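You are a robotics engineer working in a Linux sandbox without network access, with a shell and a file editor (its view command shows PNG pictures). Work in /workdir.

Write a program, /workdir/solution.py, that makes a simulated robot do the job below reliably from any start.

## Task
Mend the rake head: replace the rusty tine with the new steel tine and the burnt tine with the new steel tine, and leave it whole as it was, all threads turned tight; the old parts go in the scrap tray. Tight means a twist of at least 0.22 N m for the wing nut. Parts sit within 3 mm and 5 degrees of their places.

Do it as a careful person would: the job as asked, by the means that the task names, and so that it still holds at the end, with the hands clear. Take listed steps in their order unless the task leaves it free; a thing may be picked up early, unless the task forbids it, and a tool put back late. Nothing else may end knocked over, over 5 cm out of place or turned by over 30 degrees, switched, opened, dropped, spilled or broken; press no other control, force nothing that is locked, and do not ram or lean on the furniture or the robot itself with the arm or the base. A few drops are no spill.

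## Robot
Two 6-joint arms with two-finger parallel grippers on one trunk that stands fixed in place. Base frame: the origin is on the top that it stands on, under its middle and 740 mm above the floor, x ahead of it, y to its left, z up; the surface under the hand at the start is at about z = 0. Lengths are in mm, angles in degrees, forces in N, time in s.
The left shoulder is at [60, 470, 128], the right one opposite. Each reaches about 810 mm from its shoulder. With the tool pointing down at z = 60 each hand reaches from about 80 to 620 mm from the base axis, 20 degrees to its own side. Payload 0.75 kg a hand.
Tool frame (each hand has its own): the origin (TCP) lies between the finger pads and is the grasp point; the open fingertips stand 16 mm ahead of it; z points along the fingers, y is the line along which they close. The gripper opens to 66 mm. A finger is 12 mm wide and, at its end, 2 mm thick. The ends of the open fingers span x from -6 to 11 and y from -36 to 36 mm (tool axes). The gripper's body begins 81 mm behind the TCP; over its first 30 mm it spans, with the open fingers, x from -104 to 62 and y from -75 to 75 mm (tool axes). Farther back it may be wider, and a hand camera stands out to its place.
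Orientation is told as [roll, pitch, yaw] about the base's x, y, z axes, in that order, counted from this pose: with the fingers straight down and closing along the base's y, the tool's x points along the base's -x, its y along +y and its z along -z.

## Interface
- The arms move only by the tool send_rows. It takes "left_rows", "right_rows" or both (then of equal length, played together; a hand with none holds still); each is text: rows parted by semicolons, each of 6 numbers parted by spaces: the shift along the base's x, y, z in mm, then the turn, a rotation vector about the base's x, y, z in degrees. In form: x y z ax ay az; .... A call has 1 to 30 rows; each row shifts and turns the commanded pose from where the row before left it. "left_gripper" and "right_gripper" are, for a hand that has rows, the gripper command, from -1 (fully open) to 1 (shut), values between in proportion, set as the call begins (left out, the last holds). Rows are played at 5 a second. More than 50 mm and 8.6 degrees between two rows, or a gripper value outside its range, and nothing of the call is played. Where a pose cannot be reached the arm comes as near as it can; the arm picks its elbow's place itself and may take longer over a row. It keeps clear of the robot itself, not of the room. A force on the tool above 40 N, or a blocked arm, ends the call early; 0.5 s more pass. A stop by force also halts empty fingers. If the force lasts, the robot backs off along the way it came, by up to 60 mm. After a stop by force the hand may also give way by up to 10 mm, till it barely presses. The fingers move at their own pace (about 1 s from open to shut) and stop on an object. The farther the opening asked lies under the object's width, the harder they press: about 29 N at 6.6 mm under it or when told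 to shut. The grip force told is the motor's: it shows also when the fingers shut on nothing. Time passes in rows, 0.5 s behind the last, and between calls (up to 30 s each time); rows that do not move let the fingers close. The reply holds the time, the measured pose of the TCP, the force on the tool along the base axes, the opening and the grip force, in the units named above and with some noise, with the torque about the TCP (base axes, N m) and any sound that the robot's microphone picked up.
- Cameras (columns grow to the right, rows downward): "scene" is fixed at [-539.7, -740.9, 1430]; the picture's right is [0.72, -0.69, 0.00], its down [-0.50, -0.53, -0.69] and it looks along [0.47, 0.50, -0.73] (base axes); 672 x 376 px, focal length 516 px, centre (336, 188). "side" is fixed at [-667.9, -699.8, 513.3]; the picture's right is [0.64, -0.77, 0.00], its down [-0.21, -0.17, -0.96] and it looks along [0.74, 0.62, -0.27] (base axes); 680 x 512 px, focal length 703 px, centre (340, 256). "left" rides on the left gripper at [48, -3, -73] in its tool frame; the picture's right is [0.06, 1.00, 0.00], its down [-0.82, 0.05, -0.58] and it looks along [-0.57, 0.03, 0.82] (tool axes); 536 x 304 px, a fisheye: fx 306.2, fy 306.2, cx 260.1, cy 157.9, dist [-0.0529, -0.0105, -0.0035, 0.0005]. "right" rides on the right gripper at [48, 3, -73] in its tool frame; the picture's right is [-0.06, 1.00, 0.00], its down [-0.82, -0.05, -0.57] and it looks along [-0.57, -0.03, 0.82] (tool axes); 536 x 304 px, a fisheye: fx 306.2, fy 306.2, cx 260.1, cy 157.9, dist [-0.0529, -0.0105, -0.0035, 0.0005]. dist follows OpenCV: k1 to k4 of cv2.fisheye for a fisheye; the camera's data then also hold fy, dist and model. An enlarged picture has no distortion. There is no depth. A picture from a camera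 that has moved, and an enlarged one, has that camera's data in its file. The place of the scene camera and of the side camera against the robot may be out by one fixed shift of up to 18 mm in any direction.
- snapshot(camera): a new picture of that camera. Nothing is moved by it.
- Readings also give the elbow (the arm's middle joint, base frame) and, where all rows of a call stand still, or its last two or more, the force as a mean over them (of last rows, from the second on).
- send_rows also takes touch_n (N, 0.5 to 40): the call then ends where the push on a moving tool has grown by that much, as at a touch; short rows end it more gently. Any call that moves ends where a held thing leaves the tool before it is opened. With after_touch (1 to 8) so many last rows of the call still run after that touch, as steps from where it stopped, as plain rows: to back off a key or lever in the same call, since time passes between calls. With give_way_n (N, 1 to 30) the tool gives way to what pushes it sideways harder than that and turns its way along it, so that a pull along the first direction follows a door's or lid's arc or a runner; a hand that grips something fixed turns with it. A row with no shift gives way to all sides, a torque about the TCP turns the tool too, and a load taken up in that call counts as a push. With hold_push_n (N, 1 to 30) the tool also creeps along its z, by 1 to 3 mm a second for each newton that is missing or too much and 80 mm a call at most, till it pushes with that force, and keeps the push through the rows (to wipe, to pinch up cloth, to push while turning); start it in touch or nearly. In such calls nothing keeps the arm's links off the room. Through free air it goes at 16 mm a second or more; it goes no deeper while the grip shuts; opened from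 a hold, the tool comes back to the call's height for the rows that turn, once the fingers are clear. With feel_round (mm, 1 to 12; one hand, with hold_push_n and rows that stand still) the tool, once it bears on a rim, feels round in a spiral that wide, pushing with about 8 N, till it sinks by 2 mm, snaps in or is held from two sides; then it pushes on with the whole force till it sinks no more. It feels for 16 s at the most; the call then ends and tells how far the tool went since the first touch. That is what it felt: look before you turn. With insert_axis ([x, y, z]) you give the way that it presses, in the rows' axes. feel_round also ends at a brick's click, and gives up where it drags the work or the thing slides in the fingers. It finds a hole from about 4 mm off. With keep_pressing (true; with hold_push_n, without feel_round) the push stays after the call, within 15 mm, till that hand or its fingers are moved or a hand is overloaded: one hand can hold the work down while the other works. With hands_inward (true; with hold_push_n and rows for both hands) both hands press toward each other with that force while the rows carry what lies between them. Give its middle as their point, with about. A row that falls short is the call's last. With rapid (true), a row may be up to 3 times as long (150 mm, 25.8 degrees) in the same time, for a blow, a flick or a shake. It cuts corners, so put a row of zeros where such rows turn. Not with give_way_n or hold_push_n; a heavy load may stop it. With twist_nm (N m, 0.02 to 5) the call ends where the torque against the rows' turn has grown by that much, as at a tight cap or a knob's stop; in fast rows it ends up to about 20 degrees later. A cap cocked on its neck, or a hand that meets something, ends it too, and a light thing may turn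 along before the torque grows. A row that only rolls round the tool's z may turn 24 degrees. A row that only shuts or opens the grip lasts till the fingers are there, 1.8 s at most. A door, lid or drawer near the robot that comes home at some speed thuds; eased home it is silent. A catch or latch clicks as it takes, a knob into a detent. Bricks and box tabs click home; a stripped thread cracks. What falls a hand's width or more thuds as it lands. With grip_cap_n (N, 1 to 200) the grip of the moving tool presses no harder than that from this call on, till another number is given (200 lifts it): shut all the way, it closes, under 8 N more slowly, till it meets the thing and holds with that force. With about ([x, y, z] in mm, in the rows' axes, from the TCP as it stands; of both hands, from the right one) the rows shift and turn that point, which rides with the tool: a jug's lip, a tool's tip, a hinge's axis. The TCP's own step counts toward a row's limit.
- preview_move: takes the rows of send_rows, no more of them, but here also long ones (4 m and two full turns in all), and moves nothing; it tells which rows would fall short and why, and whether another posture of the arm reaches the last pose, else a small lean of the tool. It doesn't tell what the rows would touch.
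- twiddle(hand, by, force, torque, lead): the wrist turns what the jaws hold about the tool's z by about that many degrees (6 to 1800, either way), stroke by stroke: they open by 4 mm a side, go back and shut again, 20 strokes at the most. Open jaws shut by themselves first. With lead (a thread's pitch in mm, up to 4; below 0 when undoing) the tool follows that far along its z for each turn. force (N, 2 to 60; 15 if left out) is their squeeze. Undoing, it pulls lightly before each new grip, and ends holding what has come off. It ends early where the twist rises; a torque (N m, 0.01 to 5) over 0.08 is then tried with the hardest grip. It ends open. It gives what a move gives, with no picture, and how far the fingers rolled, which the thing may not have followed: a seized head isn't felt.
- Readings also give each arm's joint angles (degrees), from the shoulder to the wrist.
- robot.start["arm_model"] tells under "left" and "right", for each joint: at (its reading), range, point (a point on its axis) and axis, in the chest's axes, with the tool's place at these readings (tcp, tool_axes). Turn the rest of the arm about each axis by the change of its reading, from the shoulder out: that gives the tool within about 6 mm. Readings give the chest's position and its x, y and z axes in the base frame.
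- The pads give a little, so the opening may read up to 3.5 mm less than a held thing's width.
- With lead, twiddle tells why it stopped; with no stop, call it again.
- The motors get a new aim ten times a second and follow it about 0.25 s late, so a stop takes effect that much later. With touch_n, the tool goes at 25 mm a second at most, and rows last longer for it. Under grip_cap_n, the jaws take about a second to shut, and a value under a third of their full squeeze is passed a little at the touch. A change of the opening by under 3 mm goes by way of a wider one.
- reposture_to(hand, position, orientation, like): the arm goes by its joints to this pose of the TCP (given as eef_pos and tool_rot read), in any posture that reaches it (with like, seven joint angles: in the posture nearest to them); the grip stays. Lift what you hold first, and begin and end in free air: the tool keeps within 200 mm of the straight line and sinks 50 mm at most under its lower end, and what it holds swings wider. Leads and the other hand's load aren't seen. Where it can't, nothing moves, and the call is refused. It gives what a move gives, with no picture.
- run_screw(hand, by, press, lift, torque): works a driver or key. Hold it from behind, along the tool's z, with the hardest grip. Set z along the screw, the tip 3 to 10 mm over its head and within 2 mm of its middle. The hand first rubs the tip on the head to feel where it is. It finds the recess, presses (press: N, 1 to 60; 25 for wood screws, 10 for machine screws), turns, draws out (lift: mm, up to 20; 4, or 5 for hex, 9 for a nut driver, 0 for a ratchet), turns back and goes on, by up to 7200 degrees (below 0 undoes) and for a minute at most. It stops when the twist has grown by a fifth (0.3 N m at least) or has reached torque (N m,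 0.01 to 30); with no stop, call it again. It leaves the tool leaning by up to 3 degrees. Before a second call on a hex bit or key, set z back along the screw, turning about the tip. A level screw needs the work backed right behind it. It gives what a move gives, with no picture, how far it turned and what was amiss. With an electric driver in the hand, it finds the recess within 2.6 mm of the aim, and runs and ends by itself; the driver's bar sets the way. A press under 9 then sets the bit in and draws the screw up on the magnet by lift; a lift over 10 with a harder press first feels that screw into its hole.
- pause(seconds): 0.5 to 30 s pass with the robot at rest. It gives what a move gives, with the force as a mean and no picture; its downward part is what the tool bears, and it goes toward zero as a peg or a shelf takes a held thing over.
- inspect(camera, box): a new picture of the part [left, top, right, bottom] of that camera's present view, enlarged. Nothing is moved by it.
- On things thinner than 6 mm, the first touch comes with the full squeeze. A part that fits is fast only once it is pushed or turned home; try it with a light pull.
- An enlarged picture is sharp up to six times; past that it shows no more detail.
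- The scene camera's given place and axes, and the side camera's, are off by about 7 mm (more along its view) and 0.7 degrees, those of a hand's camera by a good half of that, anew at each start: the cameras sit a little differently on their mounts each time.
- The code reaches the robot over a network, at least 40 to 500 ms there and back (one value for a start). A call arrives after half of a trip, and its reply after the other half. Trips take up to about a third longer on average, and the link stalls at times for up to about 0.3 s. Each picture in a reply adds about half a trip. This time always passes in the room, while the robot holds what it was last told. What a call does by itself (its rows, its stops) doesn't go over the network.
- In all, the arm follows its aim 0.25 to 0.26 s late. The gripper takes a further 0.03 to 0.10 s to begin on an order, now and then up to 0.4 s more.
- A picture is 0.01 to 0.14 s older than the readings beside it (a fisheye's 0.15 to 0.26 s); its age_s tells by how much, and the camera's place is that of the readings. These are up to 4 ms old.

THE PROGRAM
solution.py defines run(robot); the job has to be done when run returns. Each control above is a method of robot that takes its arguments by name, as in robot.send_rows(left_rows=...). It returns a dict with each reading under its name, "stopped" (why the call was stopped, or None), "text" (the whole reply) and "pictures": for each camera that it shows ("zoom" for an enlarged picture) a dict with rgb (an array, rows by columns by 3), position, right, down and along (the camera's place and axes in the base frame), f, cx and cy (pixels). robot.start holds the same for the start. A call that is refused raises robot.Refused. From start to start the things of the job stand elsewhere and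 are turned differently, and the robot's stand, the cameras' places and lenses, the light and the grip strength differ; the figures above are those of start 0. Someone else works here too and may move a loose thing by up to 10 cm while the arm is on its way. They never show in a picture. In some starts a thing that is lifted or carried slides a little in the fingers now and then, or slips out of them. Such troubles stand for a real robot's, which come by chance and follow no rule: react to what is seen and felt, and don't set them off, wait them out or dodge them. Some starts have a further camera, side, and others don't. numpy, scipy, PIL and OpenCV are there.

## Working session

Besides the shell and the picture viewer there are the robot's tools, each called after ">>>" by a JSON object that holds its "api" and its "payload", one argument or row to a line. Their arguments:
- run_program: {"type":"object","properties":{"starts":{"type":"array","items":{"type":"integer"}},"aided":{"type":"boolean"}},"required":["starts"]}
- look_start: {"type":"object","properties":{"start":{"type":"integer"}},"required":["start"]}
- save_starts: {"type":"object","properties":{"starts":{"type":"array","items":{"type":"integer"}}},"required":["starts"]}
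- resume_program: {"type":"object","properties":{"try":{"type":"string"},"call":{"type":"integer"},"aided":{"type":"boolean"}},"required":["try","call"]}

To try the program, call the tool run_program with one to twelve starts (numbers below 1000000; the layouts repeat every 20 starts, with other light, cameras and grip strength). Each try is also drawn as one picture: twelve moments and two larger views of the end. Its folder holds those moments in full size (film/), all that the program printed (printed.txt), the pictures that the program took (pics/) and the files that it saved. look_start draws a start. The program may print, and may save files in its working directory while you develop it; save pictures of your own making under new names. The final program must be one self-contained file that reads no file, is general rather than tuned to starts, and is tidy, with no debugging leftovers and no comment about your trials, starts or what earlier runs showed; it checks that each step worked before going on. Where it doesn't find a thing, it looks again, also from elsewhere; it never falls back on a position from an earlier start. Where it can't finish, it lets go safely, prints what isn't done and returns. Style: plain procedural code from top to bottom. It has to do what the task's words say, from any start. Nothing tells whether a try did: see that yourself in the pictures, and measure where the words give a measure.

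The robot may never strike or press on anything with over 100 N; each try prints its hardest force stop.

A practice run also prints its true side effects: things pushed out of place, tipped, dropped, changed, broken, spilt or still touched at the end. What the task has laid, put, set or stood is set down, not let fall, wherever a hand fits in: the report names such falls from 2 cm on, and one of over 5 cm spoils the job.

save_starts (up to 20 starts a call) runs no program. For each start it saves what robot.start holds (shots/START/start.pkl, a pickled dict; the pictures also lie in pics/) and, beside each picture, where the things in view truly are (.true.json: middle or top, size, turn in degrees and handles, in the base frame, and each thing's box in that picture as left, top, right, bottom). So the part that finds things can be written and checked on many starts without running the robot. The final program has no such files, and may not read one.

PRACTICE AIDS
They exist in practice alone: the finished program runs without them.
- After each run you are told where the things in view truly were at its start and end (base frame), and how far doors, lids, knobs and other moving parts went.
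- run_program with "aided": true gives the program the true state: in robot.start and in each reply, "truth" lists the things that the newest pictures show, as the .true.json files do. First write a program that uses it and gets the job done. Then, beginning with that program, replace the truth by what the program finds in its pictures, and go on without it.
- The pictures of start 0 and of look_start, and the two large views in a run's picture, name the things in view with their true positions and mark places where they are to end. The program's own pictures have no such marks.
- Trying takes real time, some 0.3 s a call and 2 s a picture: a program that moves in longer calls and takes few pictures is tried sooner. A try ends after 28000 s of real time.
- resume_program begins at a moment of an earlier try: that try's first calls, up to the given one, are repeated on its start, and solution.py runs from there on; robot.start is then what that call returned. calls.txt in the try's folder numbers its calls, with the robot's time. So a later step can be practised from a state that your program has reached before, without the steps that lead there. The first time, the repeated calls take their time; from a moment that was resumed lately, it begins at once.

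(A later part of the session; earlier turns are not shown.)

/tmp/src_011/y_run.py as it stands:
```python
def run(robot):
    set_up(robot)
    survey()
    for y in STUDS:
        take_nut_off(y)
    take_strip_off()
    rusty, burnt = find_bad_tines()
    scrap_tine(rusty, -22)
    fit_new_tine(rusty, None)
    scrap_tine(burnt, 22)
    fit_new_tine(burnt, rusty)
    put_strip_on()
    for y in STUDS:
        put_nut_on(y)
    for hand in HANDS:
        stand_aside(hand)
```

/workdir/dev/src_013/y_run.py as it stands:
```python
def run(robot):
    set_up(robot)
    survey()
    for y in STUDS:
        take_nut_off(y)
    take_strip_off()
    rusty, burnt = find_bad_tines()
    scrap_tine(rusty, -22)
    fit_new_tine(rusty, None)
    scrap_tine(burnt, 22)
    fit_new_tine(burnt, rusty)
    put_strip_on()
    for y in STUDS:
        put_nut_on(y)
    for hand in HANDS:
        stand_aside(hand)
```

```bash
cd /workdir; cat src/h_tines.py src/y_run.py; cat dev/harness.py dev/build.sh
```

```text
# ---------------------------------------------------------------- the tines

TINE_OPEN = 28
TINE_RISE = TINE_LENGTH - HEAD_HEIGHT  # how far a seated tine rises before its tip is out
NECK = 5                               # how far below its top a tine is held
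BLOCK_HEADS = [(x, y, 127) for x in (-25, 25) for y in (-28, 28)]
BLOCK_TOP = 72


def tine_yaw(hand):
    """The heading with the fingers on either side of the row of studs, and the camera toward the shoulder."""
    return yaw_of(pose_of('rake')) - 90 * side_of(hand)


def tine_grasp(hand, head, lean):
    return pointing_down(head - UP * (5.5 - lean / 16), tine_yaw(hand), lean) @ frame(-PINCH)


def lean_at(hand, y):
    """The least lean with which a hand reaches high enough to draw a tine through a hole of the rake."""
    top = on_rake(y, STRIP_SEAT + TINE_RISE + 16)
    return next((lean for lean in range(0, 46, 2) if posture_for(hand, tine_grasp(hand, top, lean)) is not None), 90)


def head_colours():
    """The colour of each tine's head, from the picture that sees it from most nearly above."""
    best = {y: (0, None) for y in TINE_HOLES}
    disc = np.array([[(x, y, 0) for x in range(-3, 4)] for y in range(-3, 4)])
    for hand in HANDS:
        view = look_down_on(hand, on_rake(100 * side_of(hand), 0), 250)
        for y in TINE_HOLES:
            pixels = project(view, on_rake(y, STRIP_SEAT) + disc)
            steepness = unit(view['pose'][:3, 3] - on_rake(y, STRIP_SEAT))[2]
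            if (pixels > 0).all() and (pixels < view['size'] - 1).all() and steepness > best[y][0]:
                best[y] = steepness, np.median(sample(view['rgb'], pixels), (0, 1))
    return {y: colour for y, (_, colour) in best.items() if colour is not None}


def find_bad_tines():
    """Notes the rusty tine and the burnt one; returns their holes."""
    colours = head_colours()
    brightness = {y: colour.mean() for y, colour in colours.items()}
    redness = {y: chroma(colour) @ (1, -1) for y, colour in colours.items()}
    burnt = min(colours, key=brightness.get)
    rusty = max((y for y in colours if y != burnt), key=redness.get)
    require(brightness[burnt] < .7 * np.median(list(brightness.values()))
            and redness[rusty] > np.median(list(redness.values())) + .25, 'the bad tines cannot be told from the good')
    note('rusty tine', TINE, 'rake', frame((0, rusty, STRIP_SEAT)))
    note('burnt tine', TINE, 'rake', frame((0, burnt, STRIP_SEAT)))
    return rusty, burnt


def see_held_tine(hand, name, floor=-1):
    """Finds how a tine hangs in the jaws; returns the picture. A slant that takes its tip out of view is kept as noted."""
    view, before = take(hand, apply(pose_of(hand), PINCH + UP * 35), 200), THING[name]['pose']
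    swings = [*np.arange(-16, 25, 8) - pitch_of(before)] + [0] * int(not -20 < pitch_of(before) < 45)
    guesses = [pose_of(hand) @ pose for pose in pitched(before, -NECK, swings)]
    require(holds(hand, TINE) and see(view, name, guesses, [1.2, .4, 1.8, .8, 2.5, 0], floor, 1), 'a tine does not show in the jaws')
    held = THING[name]['pose']
    if 20 < pitch_of(held) < pitch_of(before):
        THING[name]['pose'] = pitched(held, -NECK, [pitch_of(before) - pitch_of(held)])[0]
    return view


def see_standing_tine(view, name):
    """A tine may lean in the block; in the rake it stands true and tells the filter where that is."""
    if whereabouts(name) == 'rake':
        return anchor(view, name, TINE, (0, 0, 0), BEAM_TOP - 1)
    return see(view, name, [pose_of(name)], [2, 2, 0, 2.5, 2.5, 0], BLOCK_TOP)


def see_lying_tine(view, name, spread=2.5):
    pose = pose_of(name)
    return see(view, name, [pose @ frame(UP * shift) for shift in (0, -spread * 2, spread * 2)], [spread] * 3 + [3, 3, 0])


def find_tine(name):
    if whereabouts(name) == 'lost':
        find_again(name, [('rake', [frame((0, y, STRIP_SEAT))], BEAM_TOP - 1) for y in TINE_HOLES]
                   + [('block', [frame(head)], BLOCK_TOP) for head in BLOCK_HEADS])


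def choose_new_tine(hand, name):
    """Notes one of the tines that stand in the block."""
    loosen('block', [2, 2, 0, 0, 0, 1])
    view = look_down_on(hand, pose_of('block')[:3, 3], 235)
    if view['share'].get('block', 0) < .45:
        require(any(find_block(view) for view in views_round(pose_of('block')[:3, 3])), 'the new tines are not to be seen')
        view = look_down_on(hand, pose_of('block')[:3, 3], 235)
    pose = spot(view, TINE, [pose_of('block') @ frame(head) for head in BLOCK_HEADS], [2.5, 2.5, 0, 2.5, 2.5, 0], BLOCK_TOP)
    require(pose is not None, 'there is no new tine in the block')
    note(name, TINE, 'block', inverse(pose_of('block')) @ pose)


def draw_tine(hand, name, lean):
    """Grips the head of a standing tine and draws it straight up out of its hole."""
    require(lean < 90, 'a tine is out of reach')
    grasp, in_rake = lambda: tine_grasp(hand, pose_of(name)[:3, 3], lean), whereabouts(name) == 'rake'
    stand_aside(other(hand))
    travel(hand, raised(grasp(), 45), **jaws(TINE_OPEN, hand))
    seen = see_standing_tine(look(hand), name)
    settle({hand: raised(grasp(), 18)}, PINCH, 1.2)
    expect(name, see_standing_tine(look(hand), name) or seen, 'a tine is not where it was')
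    require(not move({hand: grasp()}, speed=6, free=True), 'a hand met something at a tine')
    settle({hand: grasp()}, PINCH, .8)
    grip(0, hand)
    expect(name, holds(hand, TINE), 'the jaws missed a tine')
    note(name, TINE, hand, inverse(grasp()) @ upright(pose_of(name)[:3, 3], tine_yaw(hand)))
    goal = raised(pose_of(hand), TINE_RISE + 14 if in_rake else 55)
    for _ in range(3):
        if pose_of(hand)[2, 3] < goal[2, 3] - 5:
            move({hand: goal}, speed=7)
    require(holds(hand, TINE) and pose_of(hand)[2, 3] > goal[2, 3] - 8, 'a tine does not come out')
    if in_rake:
        loosen('rake', [.5, .5, .05, 0, 0, .1])
        move({hand: frame(pose_of('rake')[:3, 0] * -70) @ goal})


def lying_grasps(name, height=0):
    pose = pose_of(name)
    return [pointing_down(apply(pose, -UP * NECK) + UP * height, heading(pose[:, 2]) + flip) @ frame(-PINCH) for flip in (0, 180)]


def pick_up_tine(hands, name):
    """Takes a lying tine by its head with the first of these hands that reaches it."""
    grasps = [(hand, grasp) for hand in hands if (grasp := best_pose(hand, lying_grasps(name), [name], 110)) is not None]
    require(grasps, 'a tine is out of reach')
    hand, first = grasps[0]
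    grasp = lambda height: min(lying_grasps(name, height), key=lambda pose: norm(gap(first, pose)[3:]))
    stand_aside(other(hand))
    travel(hand, grasp(60), **jaws(TINE_OPEN, hand))
    for height in (24, 7):
        expect(name, see_lying_tine(look(hand), name), 'a tine is not where it lay')
        settle({hand: grasp(height)}, PINCH, 1)
    move({hand: grasp(1)}, speed=3)
    held = inverse(grasp(1)) @ pose_of(name)
    grip(0, hand)
    expect(name, holds(hand, TINE), 'the jaws missed a tine')
    note(name, TINE, hand, held)
    lift(110, hand, speed=10)
    see_held_tine(hand, name)


def straighten_tine(hand, name, lean):
    """Pushes a tine's shaft against the side of the beam, till it has turned in the jaws and is upright at this lean."""
    held = THING[name]['pose']
    slant, pivot = np.clip(pitch_of(held) - lean, -35, 35), apply(held, -UP * NECK)
    ways = [[pose_of('rake') @ pointing_down((side * away, y, BEAM_TOP + 38), 90 - 90 * side * np.sign(slant), lean + more) @ frame(-pivot)
             for away, more in ((115, slant), (25, slant), (22, 0), (60, 0))] for y in (100, -100, 60, -60) for side in (-1, 1)]
    ways = [way for way in ways if all(posture_for(hand, raised(pose, 20)) is not None for pose in way)]
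    start = best_pose(hand, [way[0] for way in ways])
    require(start is not None, 'there is no way to set a tine straight')
    travel(hand, start)
    move(*[{hand: pose} for pose in next(way for way in ways if way[0] is start)[1:]], speed=7)
    THING[name]['pose'] = pitched(held, -NECK, [lean - pitch_of(held)])[0]
    lift(50, hand)
    see_held_tine(hand, name)


def arc_down(name, place):
    """The upright tool's poses in which a tine, its tip on a surface, turns in the jaws till it lies along a place's x."""
    held, length = THING[name]['pose'], TINE_LENGTH - NECK
    way = -1 if pitch_of(held) < -10 else 1
    return [place @ frame((length * np.sin(slant) - 52 * way, 0, length * np.cos(slant)), DOWN) @ frame(-apply(held, -UP * NECK))
            for slant in np.linspace(np.clip(pitch_of(held), -86, 86), 86 * way, 9) * RAD]


def bring_tine_over(hand, name, places, leave_out=()):
    """Takes the tine in the hand to the best of some places for laying it down; returns that and a picture from there."""
    ends = [raised(arc_down(name, place)[-1], 110) for place in places]
    end = best_pose(hand, ends, leave_out)
    require(end is not None, 'there is no way to lay a tine down')
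    place = next(place for place, pose in zip(places, ends) if pose is end)
    travel(hand, raised(arc_down(name, place)[0], 55))
    view = look(hand)
    see_held_tine(hand, name)
    return place, view


def lay_tine_down(hand, name, place):
    """Stands the tine's tip on the surface, lowers its head and lets go; returns a picture from above."""
    arc = arc_down(name, place)
    require(not move({hand: raised(arc[0], 12)}, free=True), 'a tine was stopped on its way')
    move({hand: raised(arc[0], -press_depth(hand))}, speed=3)
    offset = np.clip(pose_of(hand)[2, 3] - arc[0][2, 3], -4, 6) - 1
    move(*[{hand: raised(pose, offset)} for pose in arc[1:]], speed=7)
    require(holds(hand, TINE), 'a tine has left the jaws')
    head = apply(pose_of(name), -UP * NECK)
    way = np.sign((head - place[:3, 3]) @ place[:3, 0])
    grip(TINE_OPEN, hand)
    put(name, None, frame((*head[:2], place[2, 3] + 6.7), place[:3, :3] @ rot((0, 87.5 * way, 0))) @ frame(UP * NECK))
    lift(60, hand)
    return look_down_on(hand, place[:3, 3], 200)


def lay_tine_aside(hand, name):
    place = parking_place(hand, np.array([100., 0, 0]))
    place = bring_tine_over(hand, name, [upright(place, yaw) for yaw in (90, -90)])[0]
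    expect(name, see_lying_tine(lay_tine_down(hand, name, place), name, 4), 'a tine does not lie where it was put')


def fetch_tine(hand, name, lean):
    """Gets a tine into a hand from wherever it is."""
    if whereabouts(name) in ('rake', 'block'):
        draw_tine(hand, name, lean_at(hand, THING[name]['pose'][1, 3]) if whereabouts(name) == 'rake' else lean)
    if whereabouts(name) == 'table':
        pick_up_tine([hand, other(hand)], name)
    if whereabouts(name) == other(hand):
        lay_tine_aside(other(hand), name)
        pick_up_tine([hand], name)


def see_tray():
    """Finds the tray anew; if it is not where it was thought to be, a second look from right above it follows."""
    for _ in range(2):
        before = pose_of('tray')[:3, 3]
        require(any(map(find_tray, views_round(before))), 'the scrap tray is not to be seen')
        if norm(pose_of('tray')[:3, 3] - before) < 15:
            break


def tray_in_place(view, least):
    rim = [(x, y, 16) for x in range(-64, 65, 4) for y in range(-68, 69, 4) if max(abs(x), abs(y) - 4) > 52]
    return share_in(view, RED, apply(pose_of('tray'), rim)) > least


def in_tray(name):
    ends = apply(inverse(pose_of('tray')) @ pose_of(name), [(0, 0, 0), (0, 0, -TINE_LENGTH)])
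    return whereabouts(name) in ('table', 'tray') and np.abs(ends[:, :2]).max() < 80 and ends[:, 2].max() < 30


def scrap_tine(name, aside):
    """Lays an old tine in the scrap tray, so far aside from its middle."""
    see_tray()
    find_tine(name)
    if not in_tray(name):
        hand = nearest_hand(pose_of('tray')[:3, 3])
        fetch_tine(hand, name, 0)
        see_held_tine(hand, name)
        places = [pose_of('tray') @ upright((aside, 0, TRAY_FLOOR), yaw) for yaw in (90, -90)]
        place, view = bring_tine_over(hand, name, places, ['tray'])
        require(tray_in_place(view, .88), 'the scrap tray is not where it was')
        view = lay_tine_down(hand, name, place)
        expect(name, tray_in_place(view, .7) and see_lying_tine(view, name, 4) and in_tray(name), 'an old tine does not lie in the tray')
    put(name, 'tray', pose_of(name))


def insert_tine(hand, name, y):
    """Threads the tine in the hand through a hole of the rake, seats it and lets go."""
    at = lambda x, rise: {hand: carried_to(hand, name, upright(apply(pose_of('rake'), (x, y, STRIP_SEAT + rise)), tine_yaw(hand)))}
    tip = lambda: apply(THING[name]['pose'], -UP * TINE_LENGTH)
    swung = lambda held: abs(pitch_of(THING[name]['pose']) - pitch_of(held))
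    stand_aside(other(hand))
    if pitch_of(THING[name]['pose']) > 22 or posture_for(hand, at(0, TINE_RISE + 13)[hand]) is None:
        straighten_tine(hand, name, lean_at(hand, y) + 2)
    travel(hand, at(-55, TINE_RISE + 13)[hand])
    for _ in range(5):
        require(not move(at(-11, TINE_RISE + 12), free=True), 'a new tine was stopped on its way')
        look(hand)
        before = THING[name]['pose']
        view = see_held_tine(hand, name)
        if swung(before) > 3:
            continue
        require(anchor(view, 'rake', BEAM_HOLE, (0, y, BEAM_TOP)), 'the empty hole does not show')
        settle(at(0, TINE_RISE + 5), tip(), .6)
        move(at(0, TINE_RISE - 9 - press_depth(hand)), speed=3)
        before, sunk = THING[name]['pose'], apply(pose_of(hand), tip()) - on_rake(y, BEAM_TOP)
        see_held_tine(hand, name, BEAM_TOP)
        if sunk[2] < -5 and norm(sunk[:2]) < 4 and swung(before) < 15:
            THING[name]['pose'] = before
            break
        lift(25, hand, speed=6)
    else:
        require(False, 'a new tine does not go into its hole')
    move(at(0, -press_depth(hand)), speed=7)
    require(holds(hand, TINE) and pose_of(name)[2, 3] < on_rake(y, STRIP_SEAT + 8)[2], 'a new tine does not go home')
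    grip(TINE_OPEN, hand)
    note(name, TINE, 'rake', frame((0, y, STRIP_SEAT)))
    lift(45, hand)
    expect(name, see_standing_tine(look(hand), name), 'a new tine does not show in its hole')


def fit_tine(hand, name, y):
    """Puts a new tine into a hole of the rake."""
    if name not in THING:
        choose_new_tine(hand, name)
    find_tine(name)
    if whereabouts(name) != 'rake' or THING[name]['pose'][1, 3] != y:
        fetch_tine(hand, name, lean_at(hand, y))
        insert_tine(hand, name, y)


# ---------------------------------------------------------------- the job

def lower_and_release(hand):
    """Puts whatever a hand has got hold of in an unknown way down on the table."""
    place = parking_place(hand, pose_of(hand)[:3, 3])
    tool = best_pose(hand, [pointing_down(place + UP * 20, yaw) for yaw in range(0, 360, 30)], clear=110)
    require(tool is not None, 'there is no room to put a part down')
    travel(hand, raised(tool, 110))
    move({hand: tool}, speed=5, touch_n=15)
    grip(66, hand)


def regain_footing():
    """After a trouble: notes what has left the jaws, lets go of what is not being carried, and backs off."""
    if 'left end' in THING and not all(holds(hand, STRIP_END) for hand in HANDS):
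        note('strip', STRIP, None, carried_strip())
        lose('strip')
        for hand in HANDS:
            if holds(hand, STRIP_END):
                move({hand: raised(pose_of(hand), STRIP_GRIP - pose_of(hand)[2, 3])}, speed=5, touch_n=12)
        let_go_of_strip()
    for hand in HANDS:
        unsettle(hand, 2)
        for name in carried_by(hand):
            if not holds(hand, THING[name]['shape']):
                if gripping(hand) and opening_of(hand) > 3:
                    lower_and_release(hand)
                lose(name)
        if not carried_by(hand):
            grip(np.clip(opening_of(hand) + 16, TINE_OPEN, 66), hand)
        if 'left end' not in THING:
            if pose_of(hand)[2, 3] < 185:
                lift(35, hand, speed=7)
            rise_clear(hand)


def attempt(step, *arguments):
    """Runs a step; after a trouble it is taken up again from the state that things are in then."""
    for tries in range(6):
        try:
            if tries:
                regain_footing()
            return step(*arguments)
        except Exception as trouble:
            complaint = str(trouble)
            print('trouble:', complaint)
    raise RuntimeError(complaint)


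def empty_hands():
    regain_footing()
    if 'left end' in THING:
        lay_strip_down()
    for hand in HANDS:
        for name in carried_by(hand):
            (park_nut if THING[name]['shape'] is NUT else lay_tine_aside)(hand, name)


def withdraw():
    grip(66, *HANDS)
    for hand in HANDS:
        stand_aside(hand)


def mend(to_do):
    """Does the job, and strikes each of its stages off the list when that is done."""
    attempt(survey)
    for y in STUDS:
        attempt(take_nut_off, y)
    attempt(take_strip_off)
    rusty, burnt = attempt(find_bad_tines)
    hand = nearest_hand(pose_of('block')[:3, 3])

    attempt(scrap_tine, 'rusty tine', 22)
    attempt(fit_tine, hand, 'first new tine', rusty)
    to_do.pop(0)

    attempt(scrap_tine, 'burnt tine', -22)
    if lean_at(hand, burnt) <= 14:
        attempt(fit_tine, hand, 'second new tine', burnt)
    else:  # the hand at the block is too far from this hole, so the other one passes the first tine on
        attempt(fit_tine, other(hand), 'first new tine', burnt)
        attempt(fit_tine, hand, 'second new tine', rusty)
    to_do.pop(0)

    attempt(put_strip_on)
    to_do.pop(0)
    for y in STUDS:
        attempt(put_nut_on, y)
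    to_do.pop(0)


def run(robot):
    to_do = ['replacing the rusty tine', 'replacing the burnt tine', 'putting the keeper strip back', 'tightening the wing nuts']
    set_up(robot)
    with suppress(RuntimeError):
        mend(to_do)
    with suppress(RuntimeError):
        attempt(empty_hands)
    with suppress(RuntimeError):
        attempt(withdraw)
    print('Not done: %s.' % ', '.join(to_do) if to_do else 'The rake head is mended.')


# ======================= development harness =======================
import os, pickle, time, traceback, functools
np.set_printoptions(suppress=True, linewidth=220, precision=2)
_T = open('trace.txt', 'w', buffering=1); _D = dict(depth=0, calls=0, log=[], step=0, skip=0, t0=time.time(), pic=0)
def _f(v):
    if isinstance(v, np.ndarray) and v.shape == (4, 4): return '<%.1f %.1f %.1f y%.1f t%.1f>' % (*v[:3, 3], yaw_of(v), min(tilt_of(v), 180 - tilt_of(v)))
    if isinstance(v, dict): return 'view%s' % v.get('n', '') if 'rgb' in v else ' '.join(k[0] + _f(x) for k, x in v.items())
    if isinstance(v, float): return '%.2f' % v
    if isinstance(v, (list, tuple)): return '[%s]' % ','.join(map(_f, v)) if len(v) < 8 else '[%d]' % len(v)
    return str(v)[:90]
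def tr(*a): _T.write('%4d ' % _D['calls'] + ' ' * _D['depth'] + ' '.join(x if isinstance(x, str) else _f(x) for x in a) + '\n')
class _Proxy:
    def __init__(s, r): s.r = r; s.start = r.start; s.Refused = r.Refused
    def __getattr__(s, n):
        def f(**k):
            r = getattr(s.r, n)(**k); _D['calls'] += 1
            _D['log'].append(dict(name=n, args=k, n=_D['calls'], r={a: b for a, b in r.items() if a not in ('pictures',)}))
            if r.get('stopped'): tr('STOP', r['stopped'][:110])
            for key in r:
                if 'sound' in key or 'heard' in key or 'microphone' in key: tr('SOUND', key, str(r[key]))
            return r
        return f
def _overlay(v, form=None, T=None, col=(255, 0, 255)):
    im = v.get('im')
    if im is None: im = v['im'] = cv2.resize(v['rgb'].clip(0, 255).astype(np.uint8), None, fx=v['sc'], fy=v['sc'], interpolation=cv2.INTER_CUBIC)
    def dot(p, col): q = np.round((p + .5) * v['sc'] - .5).astype(int).clip(-9, 9999); cv2.rectangle(im, tuple(q.tolist()), tuple(q.tolist()), col, -1)
    if form is None:
        for n, (local, normal, seen, found, reach) in v.get('matches', {}).items():
            px = project(v, apply(pose_of(n), local))
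            for p, f, e in zip(px, found, np.abs(((seen - px) * normal).sum(1))): dot(p, (0, 255, 0) if f and e < 1.5 else (255, 255, 0) if f else (255, 0, 0))
    else:
        c = form['contour']; P = apply(T, c[:, :3]); f = (c[:, 6:9] @ T[:3, :3].T * unit(v['pose'][:3, 3] - P)).sum(1)
        for p in project(v, P[(f > c[:, 9]) & (f < c[:, 10])]): dot(p, col)
    cv2.imwrite('v%04d.jpg' % v['n'], im[..., ::-1], [1, 88])
_SH = ('STAND', 'RAKE', 'STRIP', 'STRIP_END', 'NUT', 'TINE', 'BLOCK', 'TRAY', 'HAND', 'TRUNK', 'STUD', 'STRIP_HOLE', 'BEAM_HOLE')
for _n in _SH: globals()[_n]['label'] = _n
def _state(): return dict(world={k: v for k, v in WORLD.items() if k != 'robot'}, arm=ARM, thing=THING)
def _wrap(name, after=None, quiet=False):
    f = globals().get(name)
    if f is None: return
    def g(*a, **k):
        if not quiet: tr(name, *a, *['%s=%s' % (x, _f(y)) for x, y in k.items()])
        pre = pose_of(a[0]['hand']) if name == 'fit' else None
        _D['depth'] += 1
        try: r = f(*a, **k)
        finally: _D['depth'] -= 1
        if after: after(r, a, k, pre)
        return r
    g.__name__ = name; globals()[name] = g
def _a_take(r, a, k, pre):
    r['n'] = _D['calls']; r['sc'] = 2 if r['dist'] is not None else 1
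    pickle.dump(dict(_state(), view=dict(r, rgb=r['rgb'].astype(np.uint8))), open('s%04d.pkl' % r['n'], 'wb'))
def _a_fit(r, a, k, pre):
    v = a[0]; tr('fit', v, r, gap(pre, pose_of(v['hand'])), ' '.join('%s %.2f' % (n, s) for n, s in v['share'].items())); _overlay(v)
def _a_pin(r, a, k, pre): _D.setdefault('pins', []).append((float(r[0]), r[1], a[2]))
def _a_spot(r, a, k, pre):
    pins = _D.pop('pins', []); best = max(pins, key=lambda p: p[0])
    tr('spot', a[0], a[1]['label'], 'FOUND' if r is not None else 'NONE', '%.2f of %d' % (best[0], len(pins)), best[1], 'shift', (inverse(best[2]) @ best[1])[:3, 3], rotvec((inverse(best[2]) @ best[1])[:3, :3]))
    _overlay(a[0], a[1], best[1], (255, 0, 255) if r is not None else (0, 0, 255))
def _a_see(r, a, k, pre):
    p = THING[a[1]]['pose']
    if r and THING[a[1]]['on'] in HANDS: tr('  held', p[:3, 3], rotvec(p[:3, :3] @ DOWN), 'pitch %.1f' % pitch_of(p))
def print(*a):
    import builtins, sys
    tr('PRINT', ' '.join(map(str, a))); builtins.print(_D['calls'], *a)
    e = sys.exc_info()[1]
    if e is not None and not isinstance(e, RuntimeError): tr(traceback.format_exc())
    elif e is not None: tr('   in', ' > '.join('%s:%d' % (f.name, f.lineno) for f in traceback.extract_tb(e.__traceback__) if f.name != 'g'))
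def _hs(h): return 'F%s Tz%.2f w%.1f' % (np.array(reading_of(h, 'force')), reading_of(h, 'wrist_torque')[2], reading_of(h, 'gripper_width'))
def _a_go(r, a, k, pre):
    goals = {a[0]: a[1]} if isinstance(a[0], str) else [x for x in a if isinstance(x, dict)][-1]
    for h, goal in goals.items(): tr(' = off', gap(goal, pose_of(h)), _hs(h))
def _a_follow(r, a, k, pre):
    _D['log'][-1]['follow'] = {h: dict(err=p[-1] - true_angles(h), lag=lag_of(h), fric=friction(h, ARM[h]['angles']), free=k.get('free'), n=len(p)) for h, p in a[0].items()}
_wrap('take', _a_take, True); _wrap('fit', _a_fit, True); _wrap('pinpoint', _a_pin, True); _wrap('spot', _a_spot, True); _wrap('see', _a_see, True); _wrap('share_in', lambda r, a, k, pre: tr('share_in', a[0], a[1], float(r)), True); _wrap('follow', _a_follow, True)
for _n in ('move', 'settle', 'travel'): _wrap(_n, _a_go)
_wrap('roll', lambda r, a, k, pre: tr('roll', _f(a[1]), pose_of(a[0]), _hs(a[0])), True)
_wrap('grip', lambda r, a, k, pre: [tr('grip', _f(a[0]), pose_of(h), _hs(h)) for h in a[1:]], True)
_wrap('head_colours', lambda r, a, k, pre: tr('colours', ' '.join('%d:%.0f/%.2f' % (y, c.mean(), chroma(c) @ (1, -1)) for y, c in r.items())), True)
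_wrap('feel_down', lambda r, a, k, pre: tr('  felt', str(r)))
for _n in 'thread_strip rise_clear regain_footing find_again unscrew lift_nut park_nut pick_up_nut slip_nut_over run_down tighten pick_up_strip lay_strip_down draw_tine pick_up_tine lay_tine_down insert_tine see_tray'.split(): _wrap(_n)
_wrap('tighten', lambda r, a, k, pre: tr('  tight', str(r)), True)
_wrap('stroke', lambda r, a, k, pre: tr('  nut height %.2f' % nut_height(a[1])), True)
_wrap('search', lambda r, a, k, pre: tr('search', a[1], r if r is not None else 'None'), True)
def _top(name):
    f = globals().get(name)
    if f is None: return
    def g(*a, **k):
        if _D['depth']: return f(*a, **k)
        _D['step'] += 1
        if _D['step'] <= _D['skip']: return _D['results'][_D['step']]
        tr('==== step', _D['step'], a[0].__name__, *a[1:], 'clock %.0f' % WORLD['reading']['clock'], 'real %.0f' % (time.time() - _D['t0'])); _D['depth'] += 1
        try: r = f(*a, **k)
        finally: _D['depth'] -= 1
        _D.setdefault('results', {})[_D['step']] = r
        pickle.dump(dict(_state(), step=_D['step'], calls=_D['calls'], results=_D['results']), open('ck%02d_%d.pkl' % (_D['step'], _D['calls']), 'wb'))
        return r
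    globals()[name] = g
for _n in TOP: _top(_n)
_run, _set_up = run, set_up
def set_up(robot):
    if RESUME is None: return _set_up(robot)
    c = pickle.load(open(RESUME, 'rb')); WORLD.update(c['world'], robot=robot); ARM.update(c['arm']); THING.update(c['thing'])
    _D.update(skip=c['step'], calls=c['calls'], results=c['results'])
    for n, t in THING.items():
        if 'label' in t['shape']: t['shape'] = globals()[t['shape']['label']]
def run(robot):
    try:
        _run(_Proxy(robot))
        if 'extra' in globals(): extra()
    except Exception:
        tr(traceback.format_exc()); print(traceback.format_exc().splitlines()[-1])
    finally:
        tr('END real %.0f' % (time.time() - _D['t0'])); pickle.dump(_D['log'], open('log.pkl', 'wb'))
#!/bin/bash
# build.sh final | build.sh dev [resume.pkl|-] [extra.py]
cd /workdir
cat src/[a-y]*.py > solution.py
if [ "$1" != final ]; then
  if [ -n "$2" ] && [ "$2" != - ]; then echo -e "\nRESUME = '$(realpath $2)'" >> solution.py; else echo -e "\nRESUME = None" >> solution.py; fi
  echo "TOP = '$(cat dev/top.txt)'.split()" >> solution.py
  [ -n "$3" ] && cat $3 >> solution.py
  cat dev/harness.py >> solution.py
fi
python3 -m py_compile solution.py && wc -l solution.py
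```

```bash
cd /workdir; for s in 100 104 107 114; do echo "=== $s"; grep -E "====|PRINT|STOP|   in |END|SOUND" runs/017_start$s/trace.txt | cut -c1-190; done
```

```text
=== 100
   0 ==== step 1 survey clock 0 real 0
   6 ==== step 2 take_nut_off -160 clock 13 real 36
  75 ==== step 3 take_nut_off 0 clock 157 real 314
 137 ==== step 4 take_nut_off 160 clock 301 real 552
 202 ==== step 5 take_strip_off clock 445 real 801
 232 ==== step 6 find_bad_tines clock 494 real 892
 238 ==== step 7 scrap_tine rusty tine 22 clock 511 real 914
 259  PRINT trouble: the scrap tray is not where it was
 259     in attempt:2053 > scrap_tine:1960 > require:966
 278 ==== step 8 fit_tine left first new tine -20 clock 603 real 1077
 310 ==== step 9 scrap_tine burnt tine -22 clock 669 real 1198
 335 ==== step 10 fit_tine left second new tine -100 clock 733 real 1320
 365 ==== step 11 put_strip_on clock 796 real 1448
 418 ==== step 12 put_nut_on -160 clock 888 real 1668
 493     STOP stopped in row 21 (right hand): the torque grew by the amount asked; the commanded pose is now the measured on
 560     STOP stopped in row 17 (right hand): the torque grew by the amount asked; the commanded pose is now the measured on
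 577     STOP stopped in row 4 (right hand): the torque grew by the amount asked; the commanded pose is now the measured one
 599     STOP stopped in row 16 (right hand): the torque grew by the amount asked; the commanded pose is now the measured on
 600    STOP stopped in row 9 (right hand): the arm was blocked; the commanded pose is now the measured one
 602     STOP stopped in row 4 (right hand): the held thing left the tool; the commanded pose is now the measured one
 602  PRINT trouble: a hand met something
 602     in attempt:2053 > put_nut_on:1540 > run_down:1523 > swing_back:1387 > centre_on_nut:1356 > settle:1004 > require:966
 617     STOP stopped in row 18 (right hand): the torque grew by the amount asked; the commanded pose is now the measured on
 642     STOP stopped in row 5 (right hand): the held thing left the tool; the commanded pose is now the measured one
 642  PRINT trouble: a hand met something
 642     in attempt:2053 > put_nut_on:1540 > run_down:1523 > swing_back:1387 > centre_on_nut:1356 > settle:1004 > require:966
 656     STOP stopped in row 17 (right hand): the torque grew by the amount asked; the commanded pose is now the measured on
 665     STOP stopped in row 10 (right hand): the held thing left the tool; the commanded pose is now the measured one
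 671     STOP stopped in row 5 (right hand): the torque grew by the amount asked; the commanded pose is now the measured one
 684 ==== step 13 put_nut_on 0 clock 1513 real 2875
 757     STOP stopped in row 6 (left hand): the torque grew by the amount asked; the commanded pose is now the measured one
 771     STOP stopped in row 10 (left hand): the torque grew by the amount asked; the commanded pose is now the measured one
 779     STOP stopped in row 16 (left hand): the held thing left the tool; the commanded pose is now the measured one
 786     STOP stopped in row 4 (left hand): the torque grew by the amount asked; the commanded pose is now the measured one
 792 ==== step 14 put_nut_on 160 clock 1740 real 3317
 873     STOP stopped in row 24 (left hand): the torque grew by the amount asked; the commanded pose is now the measured one
 882     STOP stopped in row 29 (left hand): the held thing left the tool; the commanded pose is now the measured one
 892     STOP stopped in row 2 (left hand): the torque grew by the amount asked; the commanded pose is now the measured one
 897     STOP stopped in row 24 (left hand): the arm was blocked; the commanded pose is now the measured one
 902     STOP stopped in row 24 (left hand): the arm was blocked; the commanded pose is now the measured one
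 913     STOP stopped in row 14 (left hand): the torque grew by the amount asked; the commanded pose is now the measured one
 921     STOP stopped in row 4 (left hand): the torque grew by the amount asked; the commanded pose is now the measured one
 927 ==== step 15 empty_hands clock 2069 real 4067
 931 ==== step 16 withdraw clock 2076 real 4074
 934 PRINT The rake head is mended.
 934 END real 4081
=== 104
   0 ==== step 1 survey clock 0 real 0
   4 ==== step 2 take_nut_off -160 clock 8 real 26
  65 ==== step 3 take_nut_off 0 clock 152 real 313
 139 ==== step 4 take_nut_off 160 clock 316 real 570
 206 ==== step 5 take_strip_off clock 466 real 840
 236 ==== step 6 find_bad_tines clock 517 real 930
 242 ==== step 7 scrap_tine rusty tine 22 clock 534 real 951
 274 ==== step 8 fit_tine left first new tine -20 clock 610 real 1079
 302 ==== step 9 scrap_tine burnt tine -22 clock 670 real 1189
 321     STOP stopped in row 1 (right hand): the held thing left the tool; the commanded pose is now the measured one
 322  PRINT trouble: a tine has left the jaws
 322     in attempt:2053 > scrap_tine:1961 > lay_tine_down:1905 > require:966
 339  PRINT trouble: a hand met something
 339     in attempt:2053 > scrap_tine:1956 > fetch_tine:1925 > pick_up_tine:1852 > settle:1004 > require:966
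 348 ==== step 10 fit_tine right first new tine -100 clock 769 real 1374
 377 ==== step 11 fit_tine left second new tine -20 clock 828 real 1492
 409 ==== step 12 put_strip_on clock 897 real 1599
 464 ==== step 13 put_nut_on -160 clock 1001 real 1867
 539     STOP stopped in row 7 (right hand): the torque grew by the amount asked; the commanded pose is now the measured one
 551 ==== step 14 put_nut_on 0 clock 1214 real 2280
 615     STOP stopped in row 20 (left hand): the torque grew by the amount asked; the commanded pose is now the measured one
 633     STOP stopped in row 21 (left hand): the torque grew by the amount asked; the commanded pose is now the measured one
 645     STOP stopped in row 6 (left hand): the torque grew by the amount asked; the commanded pose is now the measured one
 654 ==== step 15 put_nut_on 160 clock 1427 real 2720
 728     STOP stopped in row 20 (left hand): the torque grew by the amount asked; the commanded pose is now the measured one
 736 ==== step 16 empty_hands clock 1599 real 3059
 740 ==== step 17 withdraw clock 1606 real 3066
 743 PRINT The rake head is mended.
 743 END real 3072
=== 107
   0 ==== step 1 survey clock 0 real 0
   4 ==== step 2 take_nut_off -160 clock 9 real 28
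  73 ==== step 3 take_nut_off 0 clock 175 real 331
 139 ==== step 4 take_nut_off 160 clock 350 real 599
 203 ==== step 5 take_strip_off clock 511 real 878
 235 ==== step 6 find_bad_tines clock 574 real 985
 241 ==== step 7 scrap_tine rusty tine 22 clock 594 real 1010
 269 ==== step 8 fit_tine left first new tine -20 clock 669 real 1131
 296 ==== step 9 scrap_tine burnt tine -22 clock 735 real 1252
 326 ==== step 10 fit_tine left second new tine -100 clock 814 real 1388
 367 ==== step 11 put_strip_on clock 919 real 1589
 418 ==== step 12 put_nut_on -160 clock 1018 real 1811
 500     STOP stopped in row 25 (right hand): the torque grew by the amount asked; the commanded pose is now the measured on
 527     STOP stopped in row 10 (right hand): the torque grew by the amount asked; the commanded pose is now the measured on
 537     STOP stopped in row 4 (right hand): the held thing left the tool; the commanded pose is now the measured one
 537  PRINT trouble: a hand met something
 537     in attempt:2053 > put_nut_on:1540 > run_down:1523 > swing_back:1387 > centre_on_nut:1356 > settle:1004 > require:966
 572     STOP stopped in row 27 (right hand): the held thing left the tool; the commanded pose is now the measured one
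 575     STOP stopped in row 5 (right hand): the force on the tool passed its limit at 40 N (the readings are from after the
 575  PRINT trouble: a hand met something
 575     in attempt:2053 > put_nut_on:1540 > run_down:1523 > swing_back:1387 > centre_on_nut:1356 > settle:1004 > require:966
 604    STOP stopped in row 1 (right hand): the force on the tool passed its limit at 52 N (the readings are from after the
 605  PRINT trouble: a wing nut does not show between the jaws
 605     in attempt:2053 > put_nut_on:1540 > run_down:1523 > swing_back:1387 > centre_on_nut:1355 > expect:1242 > require:966
 621     STOP stopped in row 6 (right hand): the held thing left the tool; the commanded pose is now the measured one
 622    STOP stopped in row 9 (right hand): the arm was blocked (hand on something outside); the commanded pose is now the 
 624     STOP stopped in row 4 (right hand): the arm was blocked (hand on something outside); the commanded pose is now the 
 624  PRINT trouble: a hand met something
 624     in attempt:2053 > put_nut_on:1540 > run_down:1523 > swing_back:1387 > centre_on_nut:1356 > settle:1004 > require:966
 649     STOP stopped in row 29 (right hand): the held thing left the tool; the commanded pose is now the measured one
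 657     STOP stopped in row 30 (right hand): the held thing left the tool; the commanded pose is now the measured one
 663     STOP stopped in row 4 (right hand): the force on the tool passed its limit at 40 N (the readings are from after the
 663  PRINT trouble: a hand met something
 663     in attempt:2053 > put_nut_on:1540 > run_down:1523 > swing_back:1387 > centre_on_nut:1356 > settle:1004 > require:966
 693     STOP stopped in row 5 (right hand): the torque grew by the amount asked; the commanded pose is now the measured one
 698 ==== step 13 put_nut_on 0 clock 1738 real 3101
 790     STOP stopped in row 5 (left hand): the torque grew by the amount asked; the commanded pose is now the measured one
 796 ==== step 14 put_nut_on 160 clock 2002 real 3617
 875     STOP stopped in row 19 (left hand): the held thing left the tool; the commanded pose is now the measured one
 891     STOP stopped in row 25 (left hand): the torque grew by the amount asked; the commanded pose is now the measured one
 934     STOP stopped in row 5 (left hand): the torque grew by the amount asked; the commanded pose is now the measured one
 940 ==== step 15 empty_hands clock 2397 real 4400
 944 ==== step 16 withdraw clock 2406 real 4405
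 948 PRINT The rake head is mended.
 948 END real 4410
=== 114
   0 ==== step 1 survey clock 0 real 0
   4 ==== step 2 take_nut_off -160 clock 16 real 43
  80 ==== step 3 take_nut_off 0 clock 181 real 348
 144 ==== step 4 take_nut_off 160 clock 333 real 586
 210 ==== step 5 take_strip_off clock 480 real 851
 240 ==== step 6 find_bad_tines clock 531 real 934
 246 ==== step 7 scrap_tine rusty tine 22 clock 548 real 955
 272 ==== step 8 fit_tine left first new tine -20 clock 610 real 1063
 298 ==== step 9 scrap_tine burnt tine -22 clock 669 real 1174
 324 ==== step 10 fit_tine left second new tine -100 clock 735 real 1295
 351 ==== step 11 put_strip_on clock 795 real 1416
 406 ==== step 12 put_nut_on -160 clock 900 real 1677
 581  PRINT trouble: a wing nut did not come tight on its stud
 581     in attempt:2053 > put_nut_on:1547 > require:966
 690     STOP stopped in row 5 (right hand): the torque grew by the amount asked; the commanded pose is now the measured one
 714     STOP stopped in row 18 (right hand): the torque grew by the amount asked; the commanded pose is now the measured on
 720     STOP stopped in row 23 (right hand): the torque grew by the amount asked; the commanded pose is now the measured on
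 741     STOP stopped in row 17 (right hand): the torque grew by the amount asked; the commanded pose is now the measured on
 751  PRINT trouble: a wing nut did not come tight on its stud
 751     in attempt:2053 > put_nut_on:1547 > require:966
 767     STOP stopped in row 6 (right hand): the torque grew by the amount asked; the commanded pose is now the measured one
 783 ==== step 13 put_nut_on 0 clock 1849 real 3469
 864     STOP stopped in row 19 (left hand): the torque grew by the amount asked; the commanded pose is now the measured one
 883     STOP stopped in row 18 (left hand): the torque grew by the amount asked; the commanded pose is now the measured one
 893     STOP stopped in row 4 (left hand): the torque grew by the amount asked; the commanded pose is now the measured one
 899 ==== step 14 put_nut_on 160 clock 2175 real 4191
 975     STOP stopped in row 17 (left hand): the torque grew by the amount asked; the commanded pose is now the measured one
 983     STOP stopped in row 20 (left hand): the torque grew by the amount asked; the commanded pose is now the measured one
 988     STOP stopped in row 5 (left hand): the torque grew by the amount asked; the commanded pose is now the measured one
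1000 ==== step 15 empty_hands clock 2413 real 4650
1004 ==== step 16 withdraw clock 2421 real 4656
1007 PRINT The rake head is mended.
1007 END real 4659
```

```bash
cd /workdir; for s in 100 104 107 114; do echo "=== $s"; awk '/ tighten /{p=1} p{print} /  tight (True|False)/{p=0}' runs/017_start$s/trace.txt | sed -E 's/roll -3 <([^>]*)> F\[[^]]*\]/r \1/' | cut -c1-100; done | head -230
```

```text
=== 100
 493    tighten right 0.11
 494     r 312.0 -55.8 157.2 y0.9 t1.1 Tz0.07 w38.5
 495     r 312.0 -55.8 157.2 y-2.1 t1.1 Tz0.11 w38.5
 495     tight False
 560    tighten right 0.15
 560     tight False
 577    tighten right 0.15
 578     r 313.3 -57.8 153.7 y73.8 t0.3 Tz0.33 w37.4
 579     r 313.5 -57.1 153.4 y71.1 t0.2 Tz0.41 w37.4
 580     r 313.6 -56.2 153.7 y68.2 t0.3 Tz0.33 w37.1
 581     r 314.0 -55.4 153.5 y64.8 t0.5 Tz0.29 w36.8
 582     r 314.5 -54.5 153.5 y62.0 t0.6 Tz0.33 w36.4
 583     r 314.7 -53.8 153.7 y58.5 t0.8 Tz0.15 w35.7
 584     r 315.0 -53.7 153.7 y55.9 t0.8 Tz0.39 w34.6
 585     r 314.6 -54.3 153.5 y52.3 t0.6 Tz0.01 w33.2
 585     tight False
 599    tighten right 0.17
 599     tight False
 617    tighten right 0.10
 617     tight False
 656    tighten right 0.10
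 656     tight False
 665    tighten right 0.10
 665     tight False
 671    tighten right 0.10
 672     r 314.0 -59.6 153.5 y59.2 t0.6 Tz0.35 w37.4
 673     r 313.3 -58.7 153.5 y56.6 t0.6 Tz0.41 w37.4
 674     r 313.6 -57.6 153.6 y53.4 t0.3 Tz0.41 w37.4
 675     r 314.1 -56.9 153.3 y50.4 t0.3 Tz0.40 w37.1
 676     r 314.6 -56.1 153.4 y47.3 t0.3 Tz0.38 w36.8
 677     r 315.4 -55.4 153.3 y44.0 t0.5 Tz0.29 w36.4
 678     r 315.9 -55.0 153.3 y41.0 t0.6 Tz0.29 w36.0
 679     r 316.5 -54.8 153.4 y38.0 t0.6 Tz0.23 w35.0
 680     r 316.3 -55.4 153.4 y35.1 t0.4 Tz0.23 w33.9
 680     tight True
 757    tighten left 0.11
 758     r 310.8 103.2 155.5 y12.0 t1.1 Tz0.16 w38.1
 759     r 310.7 103.3 155.5 y9.0 t1.1 Tz0.10 w38.1
 760     r 310.6 103.3 155.4 y5.8 t1.1 Tz0.13 w38.1
 761     r 310.6 103.4 155.4 y3.1 t1.1 Tz0.12 w38.1
 761     tight False
 771    tighten left 0.11
 772     r 310.7 103.1 155.0 y-16.9 t0.7 Tz0.13 w38.1
 773     r 310.7 103.0 155.0 y-19.6 t0.8 Tz0.16 w38.1
 774     r 310.8 103.0 155.0 y-22.4 t0.8 Tz0.15 w38.1
 775     r 310.8 103.0 154.9 y-25.2 t0.8 Tz0.14 w38.1
 775     tight False
 779    tighten left 0.11
 779     tight False
 786    tighten left 0.11
 787     r 311.1 103.9 155.1 y106.9 t0.0 Tz0.47 w38.1
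 788     r 310.8 103.9 154.9 y103.8 t0.3 Tz0.52 w38.1
 788     tight True
 873    tighten left 0.09
 873     tight False
 882    tighten left 0.09
 882     tight False
 892    tighten left 0.09
 892     tight False
 897    tighten left 0.09
 897     tight False
 902    tighten left 0.09
 902     tight False
 913    tighten left 0.09
 913     tight False
 921    tighten left 0.09
 922     r 308.5 264.4 154.0 y-114.8 t1.1 Tz0.53 w37.8
 923     r 308.6 264.5 153.6 y-118.2 t1.0 Tz0.44 w37.8
 923     tight True
=== 104
 539    tighten right 0.13
 540     r 315.5 -160.5 155.0 y106.4 t0.6 Tz0.33 w38.4
 541     r 315.4 -160.5 155.0 y103.6 t0.6 Tz0.33 w38.4
 542     r 315.5 -160.5 155.0 y100.7 t0.5 Tz0.34 w38.4
 543     r 315.3 -160.7 155.0 y97.3 t0.7 Tz0.35 w38.4
 544     r 315.3 -160.6 155.0 y94.5 t0.6 Tz0.40 w38.4
 545     r 315.3 -160.6 155.0 y91.6 t0.6 Tz0.38 w38.4
 546     r 315.3 -160.5 154.9 y88.4 t0.6 Tz0.43 w38.4
 547     r 315.3 -160.4 154.9 y85.7 t0.6 Tz0.45 w38.4
 547     tight True
 615    tighten left 0.10
 616     r 317.0 0.6 152.8 y-108.7 t1.9 Tz0.12 w37.8
 617     r 316.8 0.6 152.8 y-111.6 t1.9 Tz0.10 w37.8
 618     r 316.9 0.7 152.7 y-114.6 t1.9 Tz0.09 w37.8
 618     tight False
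 633    tighten left 0.10
 634     r 316.7 0.0 151.6 y-114.4 t0.4 Tz0.11 w38.0
 635     r 316.6 0.0 151.6 y-117.5 t0.4 Tz0.17 w38.0
 636     r 316.5 0.0 151.7 y-120.4 t0.3 Tz0.09 w38.0
 637     r 316.5 0.0 151.6 y-123.3 t0.5 Tz0.05 w38.0
 638     r 316.6 0.0 151.5 y-126.5 t0.6 Tz0.14 w38.0
 639     r 316.4 0.1 151.4 y-129.1 t0.5 Tz0.13 w38.0
 639     tight False
 645    tighten left 0.10
 646     r 314.8 0.1 153.6 y24.5 t0.1 Tz0.29 w38.4
 647     r 314.7 0.2 153.5 y21.6 t0.2 Tz0.36 w38.4
 648     r 314.7 0.2 153.5 y18.8 t0.1 Tz0.37 w38.4
 649     r 314.7 0.3 153.6 y16.0 t0.1 Tz0.42 w38.4
 650     r 314.8 0.4 153.6 y12.9 t0.1 Tz0.50 w38.4
 650     tight True
 728    tighten left 0.10
 729     r 317.8 160.9 155.1 y-94.1 t0.5 Tz0.30 w38.2
 730     r 317.9 160.9 155.1 y-97.0 t0.5 Tz0.36 w38.2
 731     r 317.9 160.9 155.1 y-99.7 t0.4 Tz0.40 w38.2
 732     r 317.9 160.9 155.0 y-102.5 t0.5 Tz0.42 w38.2
 732     tight True
=== 107
 500    tighten right 0.10
 501     r 309.1 -12.2 155.6 y-14.6 t0.6 Tz0.11 w38.4
 502     r 309.1 -12.2 155.5 y-17.6 t0.6 Tz0.08 w38.4
 502     tight False
 527    tighten right 0.11
 527     tight False
 572    tighten right 0.27
 572     tight False
 621    tighten right 0.10
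 621     tight False
 649    tighten right -0.09
 649     tight False
 657    tighten right -0.09
 657     tight False
 693    tighten right -0.09
 694     r 312.0 -9.2 159.0 y-135.7 t0.3 Tz0.69 w38.2
 694     tight True
 790    tighten left 0.12
 791     r 308.4 149.3 155.3 y-53.9 t0.5 Tz0.44 w38.2
 792     r 308.4 149.2 155.3 y-57.0 t0.6 Tz0.51 w38.2
 792     tight True
 875    tighten left 0.11
 875     tight False
 891    tighten left 0.11
 891     tight False
 934    tighten left 0.14
 935     r 308.8 310.8 156.8 y-12.4 t0.3 Tz0.50 w38.4
 936     r 308.9 310.7 156.8 y-15.1 t0.4 Tz0.51 w38.4
 936     tight True
=== 114
 690    tighten right 0.52
 691     r 258.5 -11.2 154.0 y100.9 t0.4 Tz0.43 w38.2
 692     r 258.6 -10.5 154.2 y97.9 t0.4 Tz0.54 w38.2
 693     r 258.6 -10.5 154.1 y95.2 t0.4 Tz0.52 w38.1
 693     tight False
 714    tighten right 0.52
 714     tight False
 720    tighten right 0.52
 720     tight False
 741    tighten right 0.52
 741     tight False
 767    tighten right 0.10
 768     r 258.5 -12.2 154.9 y140.7 t1.0 Tz0.23 w38.2
 769     r 258.6 -12.2 154.8 y137.8 t1.0 Tz0.27 w38.2
 770     r 258.6 -12.1 154.9 y134.9 t1.0 Tz0.28 w38.2
 771     r 258.6 -12.0 155.0 y132.0 t0.9 Tz0.32 w38.2
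 772     r 258.7 -12.0 155.0 y128.9 t0.9 Tz0.28 w38.2
 773     r 258.6 -12.0 154.9 y125.9 t0.9 Tz0.31 w38.2
 774     r 258.5 -12.0 154.9 y123.0 t0.9 Tz0.32 w38.2
 775     r 258.3 -12.2 154.8 y120.0 t1.0 Tz0.33 w38.2
 776     r 258.4 -12.2 154.9 y117.1 t1.0 Tz0.34 w38.2
 777     r 258.2 -12.3 154.7 y114.1 t1.2 Tz0.40 w38.2
 778     r 258.2 -12.3 154.7 y111.3 t1.2 Tz0.41 w38.2
 779     r 258.2 -12.3 154.7 y108.3 t1.2 Tz0.45 w38.2
 779     tight True
 864    tighten left 0.12
 864     tight False
 883    tighten left 0.13
 883     tight False
 893    tighten left 0.14
 894     r 262.3 149.6 153.6 y-22.2 t0.3 Tz0.49 w38.2
 895     r 262.3 149.7 153.6 y-24.8 t0.2 Tz0.49 w38.1
 895     tight True
 975    tighten left 0.15
 975     tight False
 983    tighten left 0.15
 983     tight False
 988    tighten left 0.15
 989     r 262.0 311.2 153.4 y3.9 t0.8 Tz0.45 w37.6
 990     r 262.4 311.3 153.4 y0.7 t0.7 Tz0.41 w37.4
 991     r 263.4 311.5 153.5 y-2.2 t0.6 Tz0.34 w37.2
 992     r 264.2 311.4 153.5 y-5.4 t0.6 Tz0.30 w36.9
 993     r 264.2 311.2 153.5 y-8.5 t0.5 Tz0.24 w36.6
 994     r 265.0 311.0 153.6 y-11.6 t0.5 Tz0.23 w35.9
 995     r 265.6 310.5 153.4 y-14.0 t0.6 Tz0.40 w35.0
 996     r 265.1 310.8 153.5 y-17.5 t0.5 Tz0.05 w34.2
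 996     tight True
```

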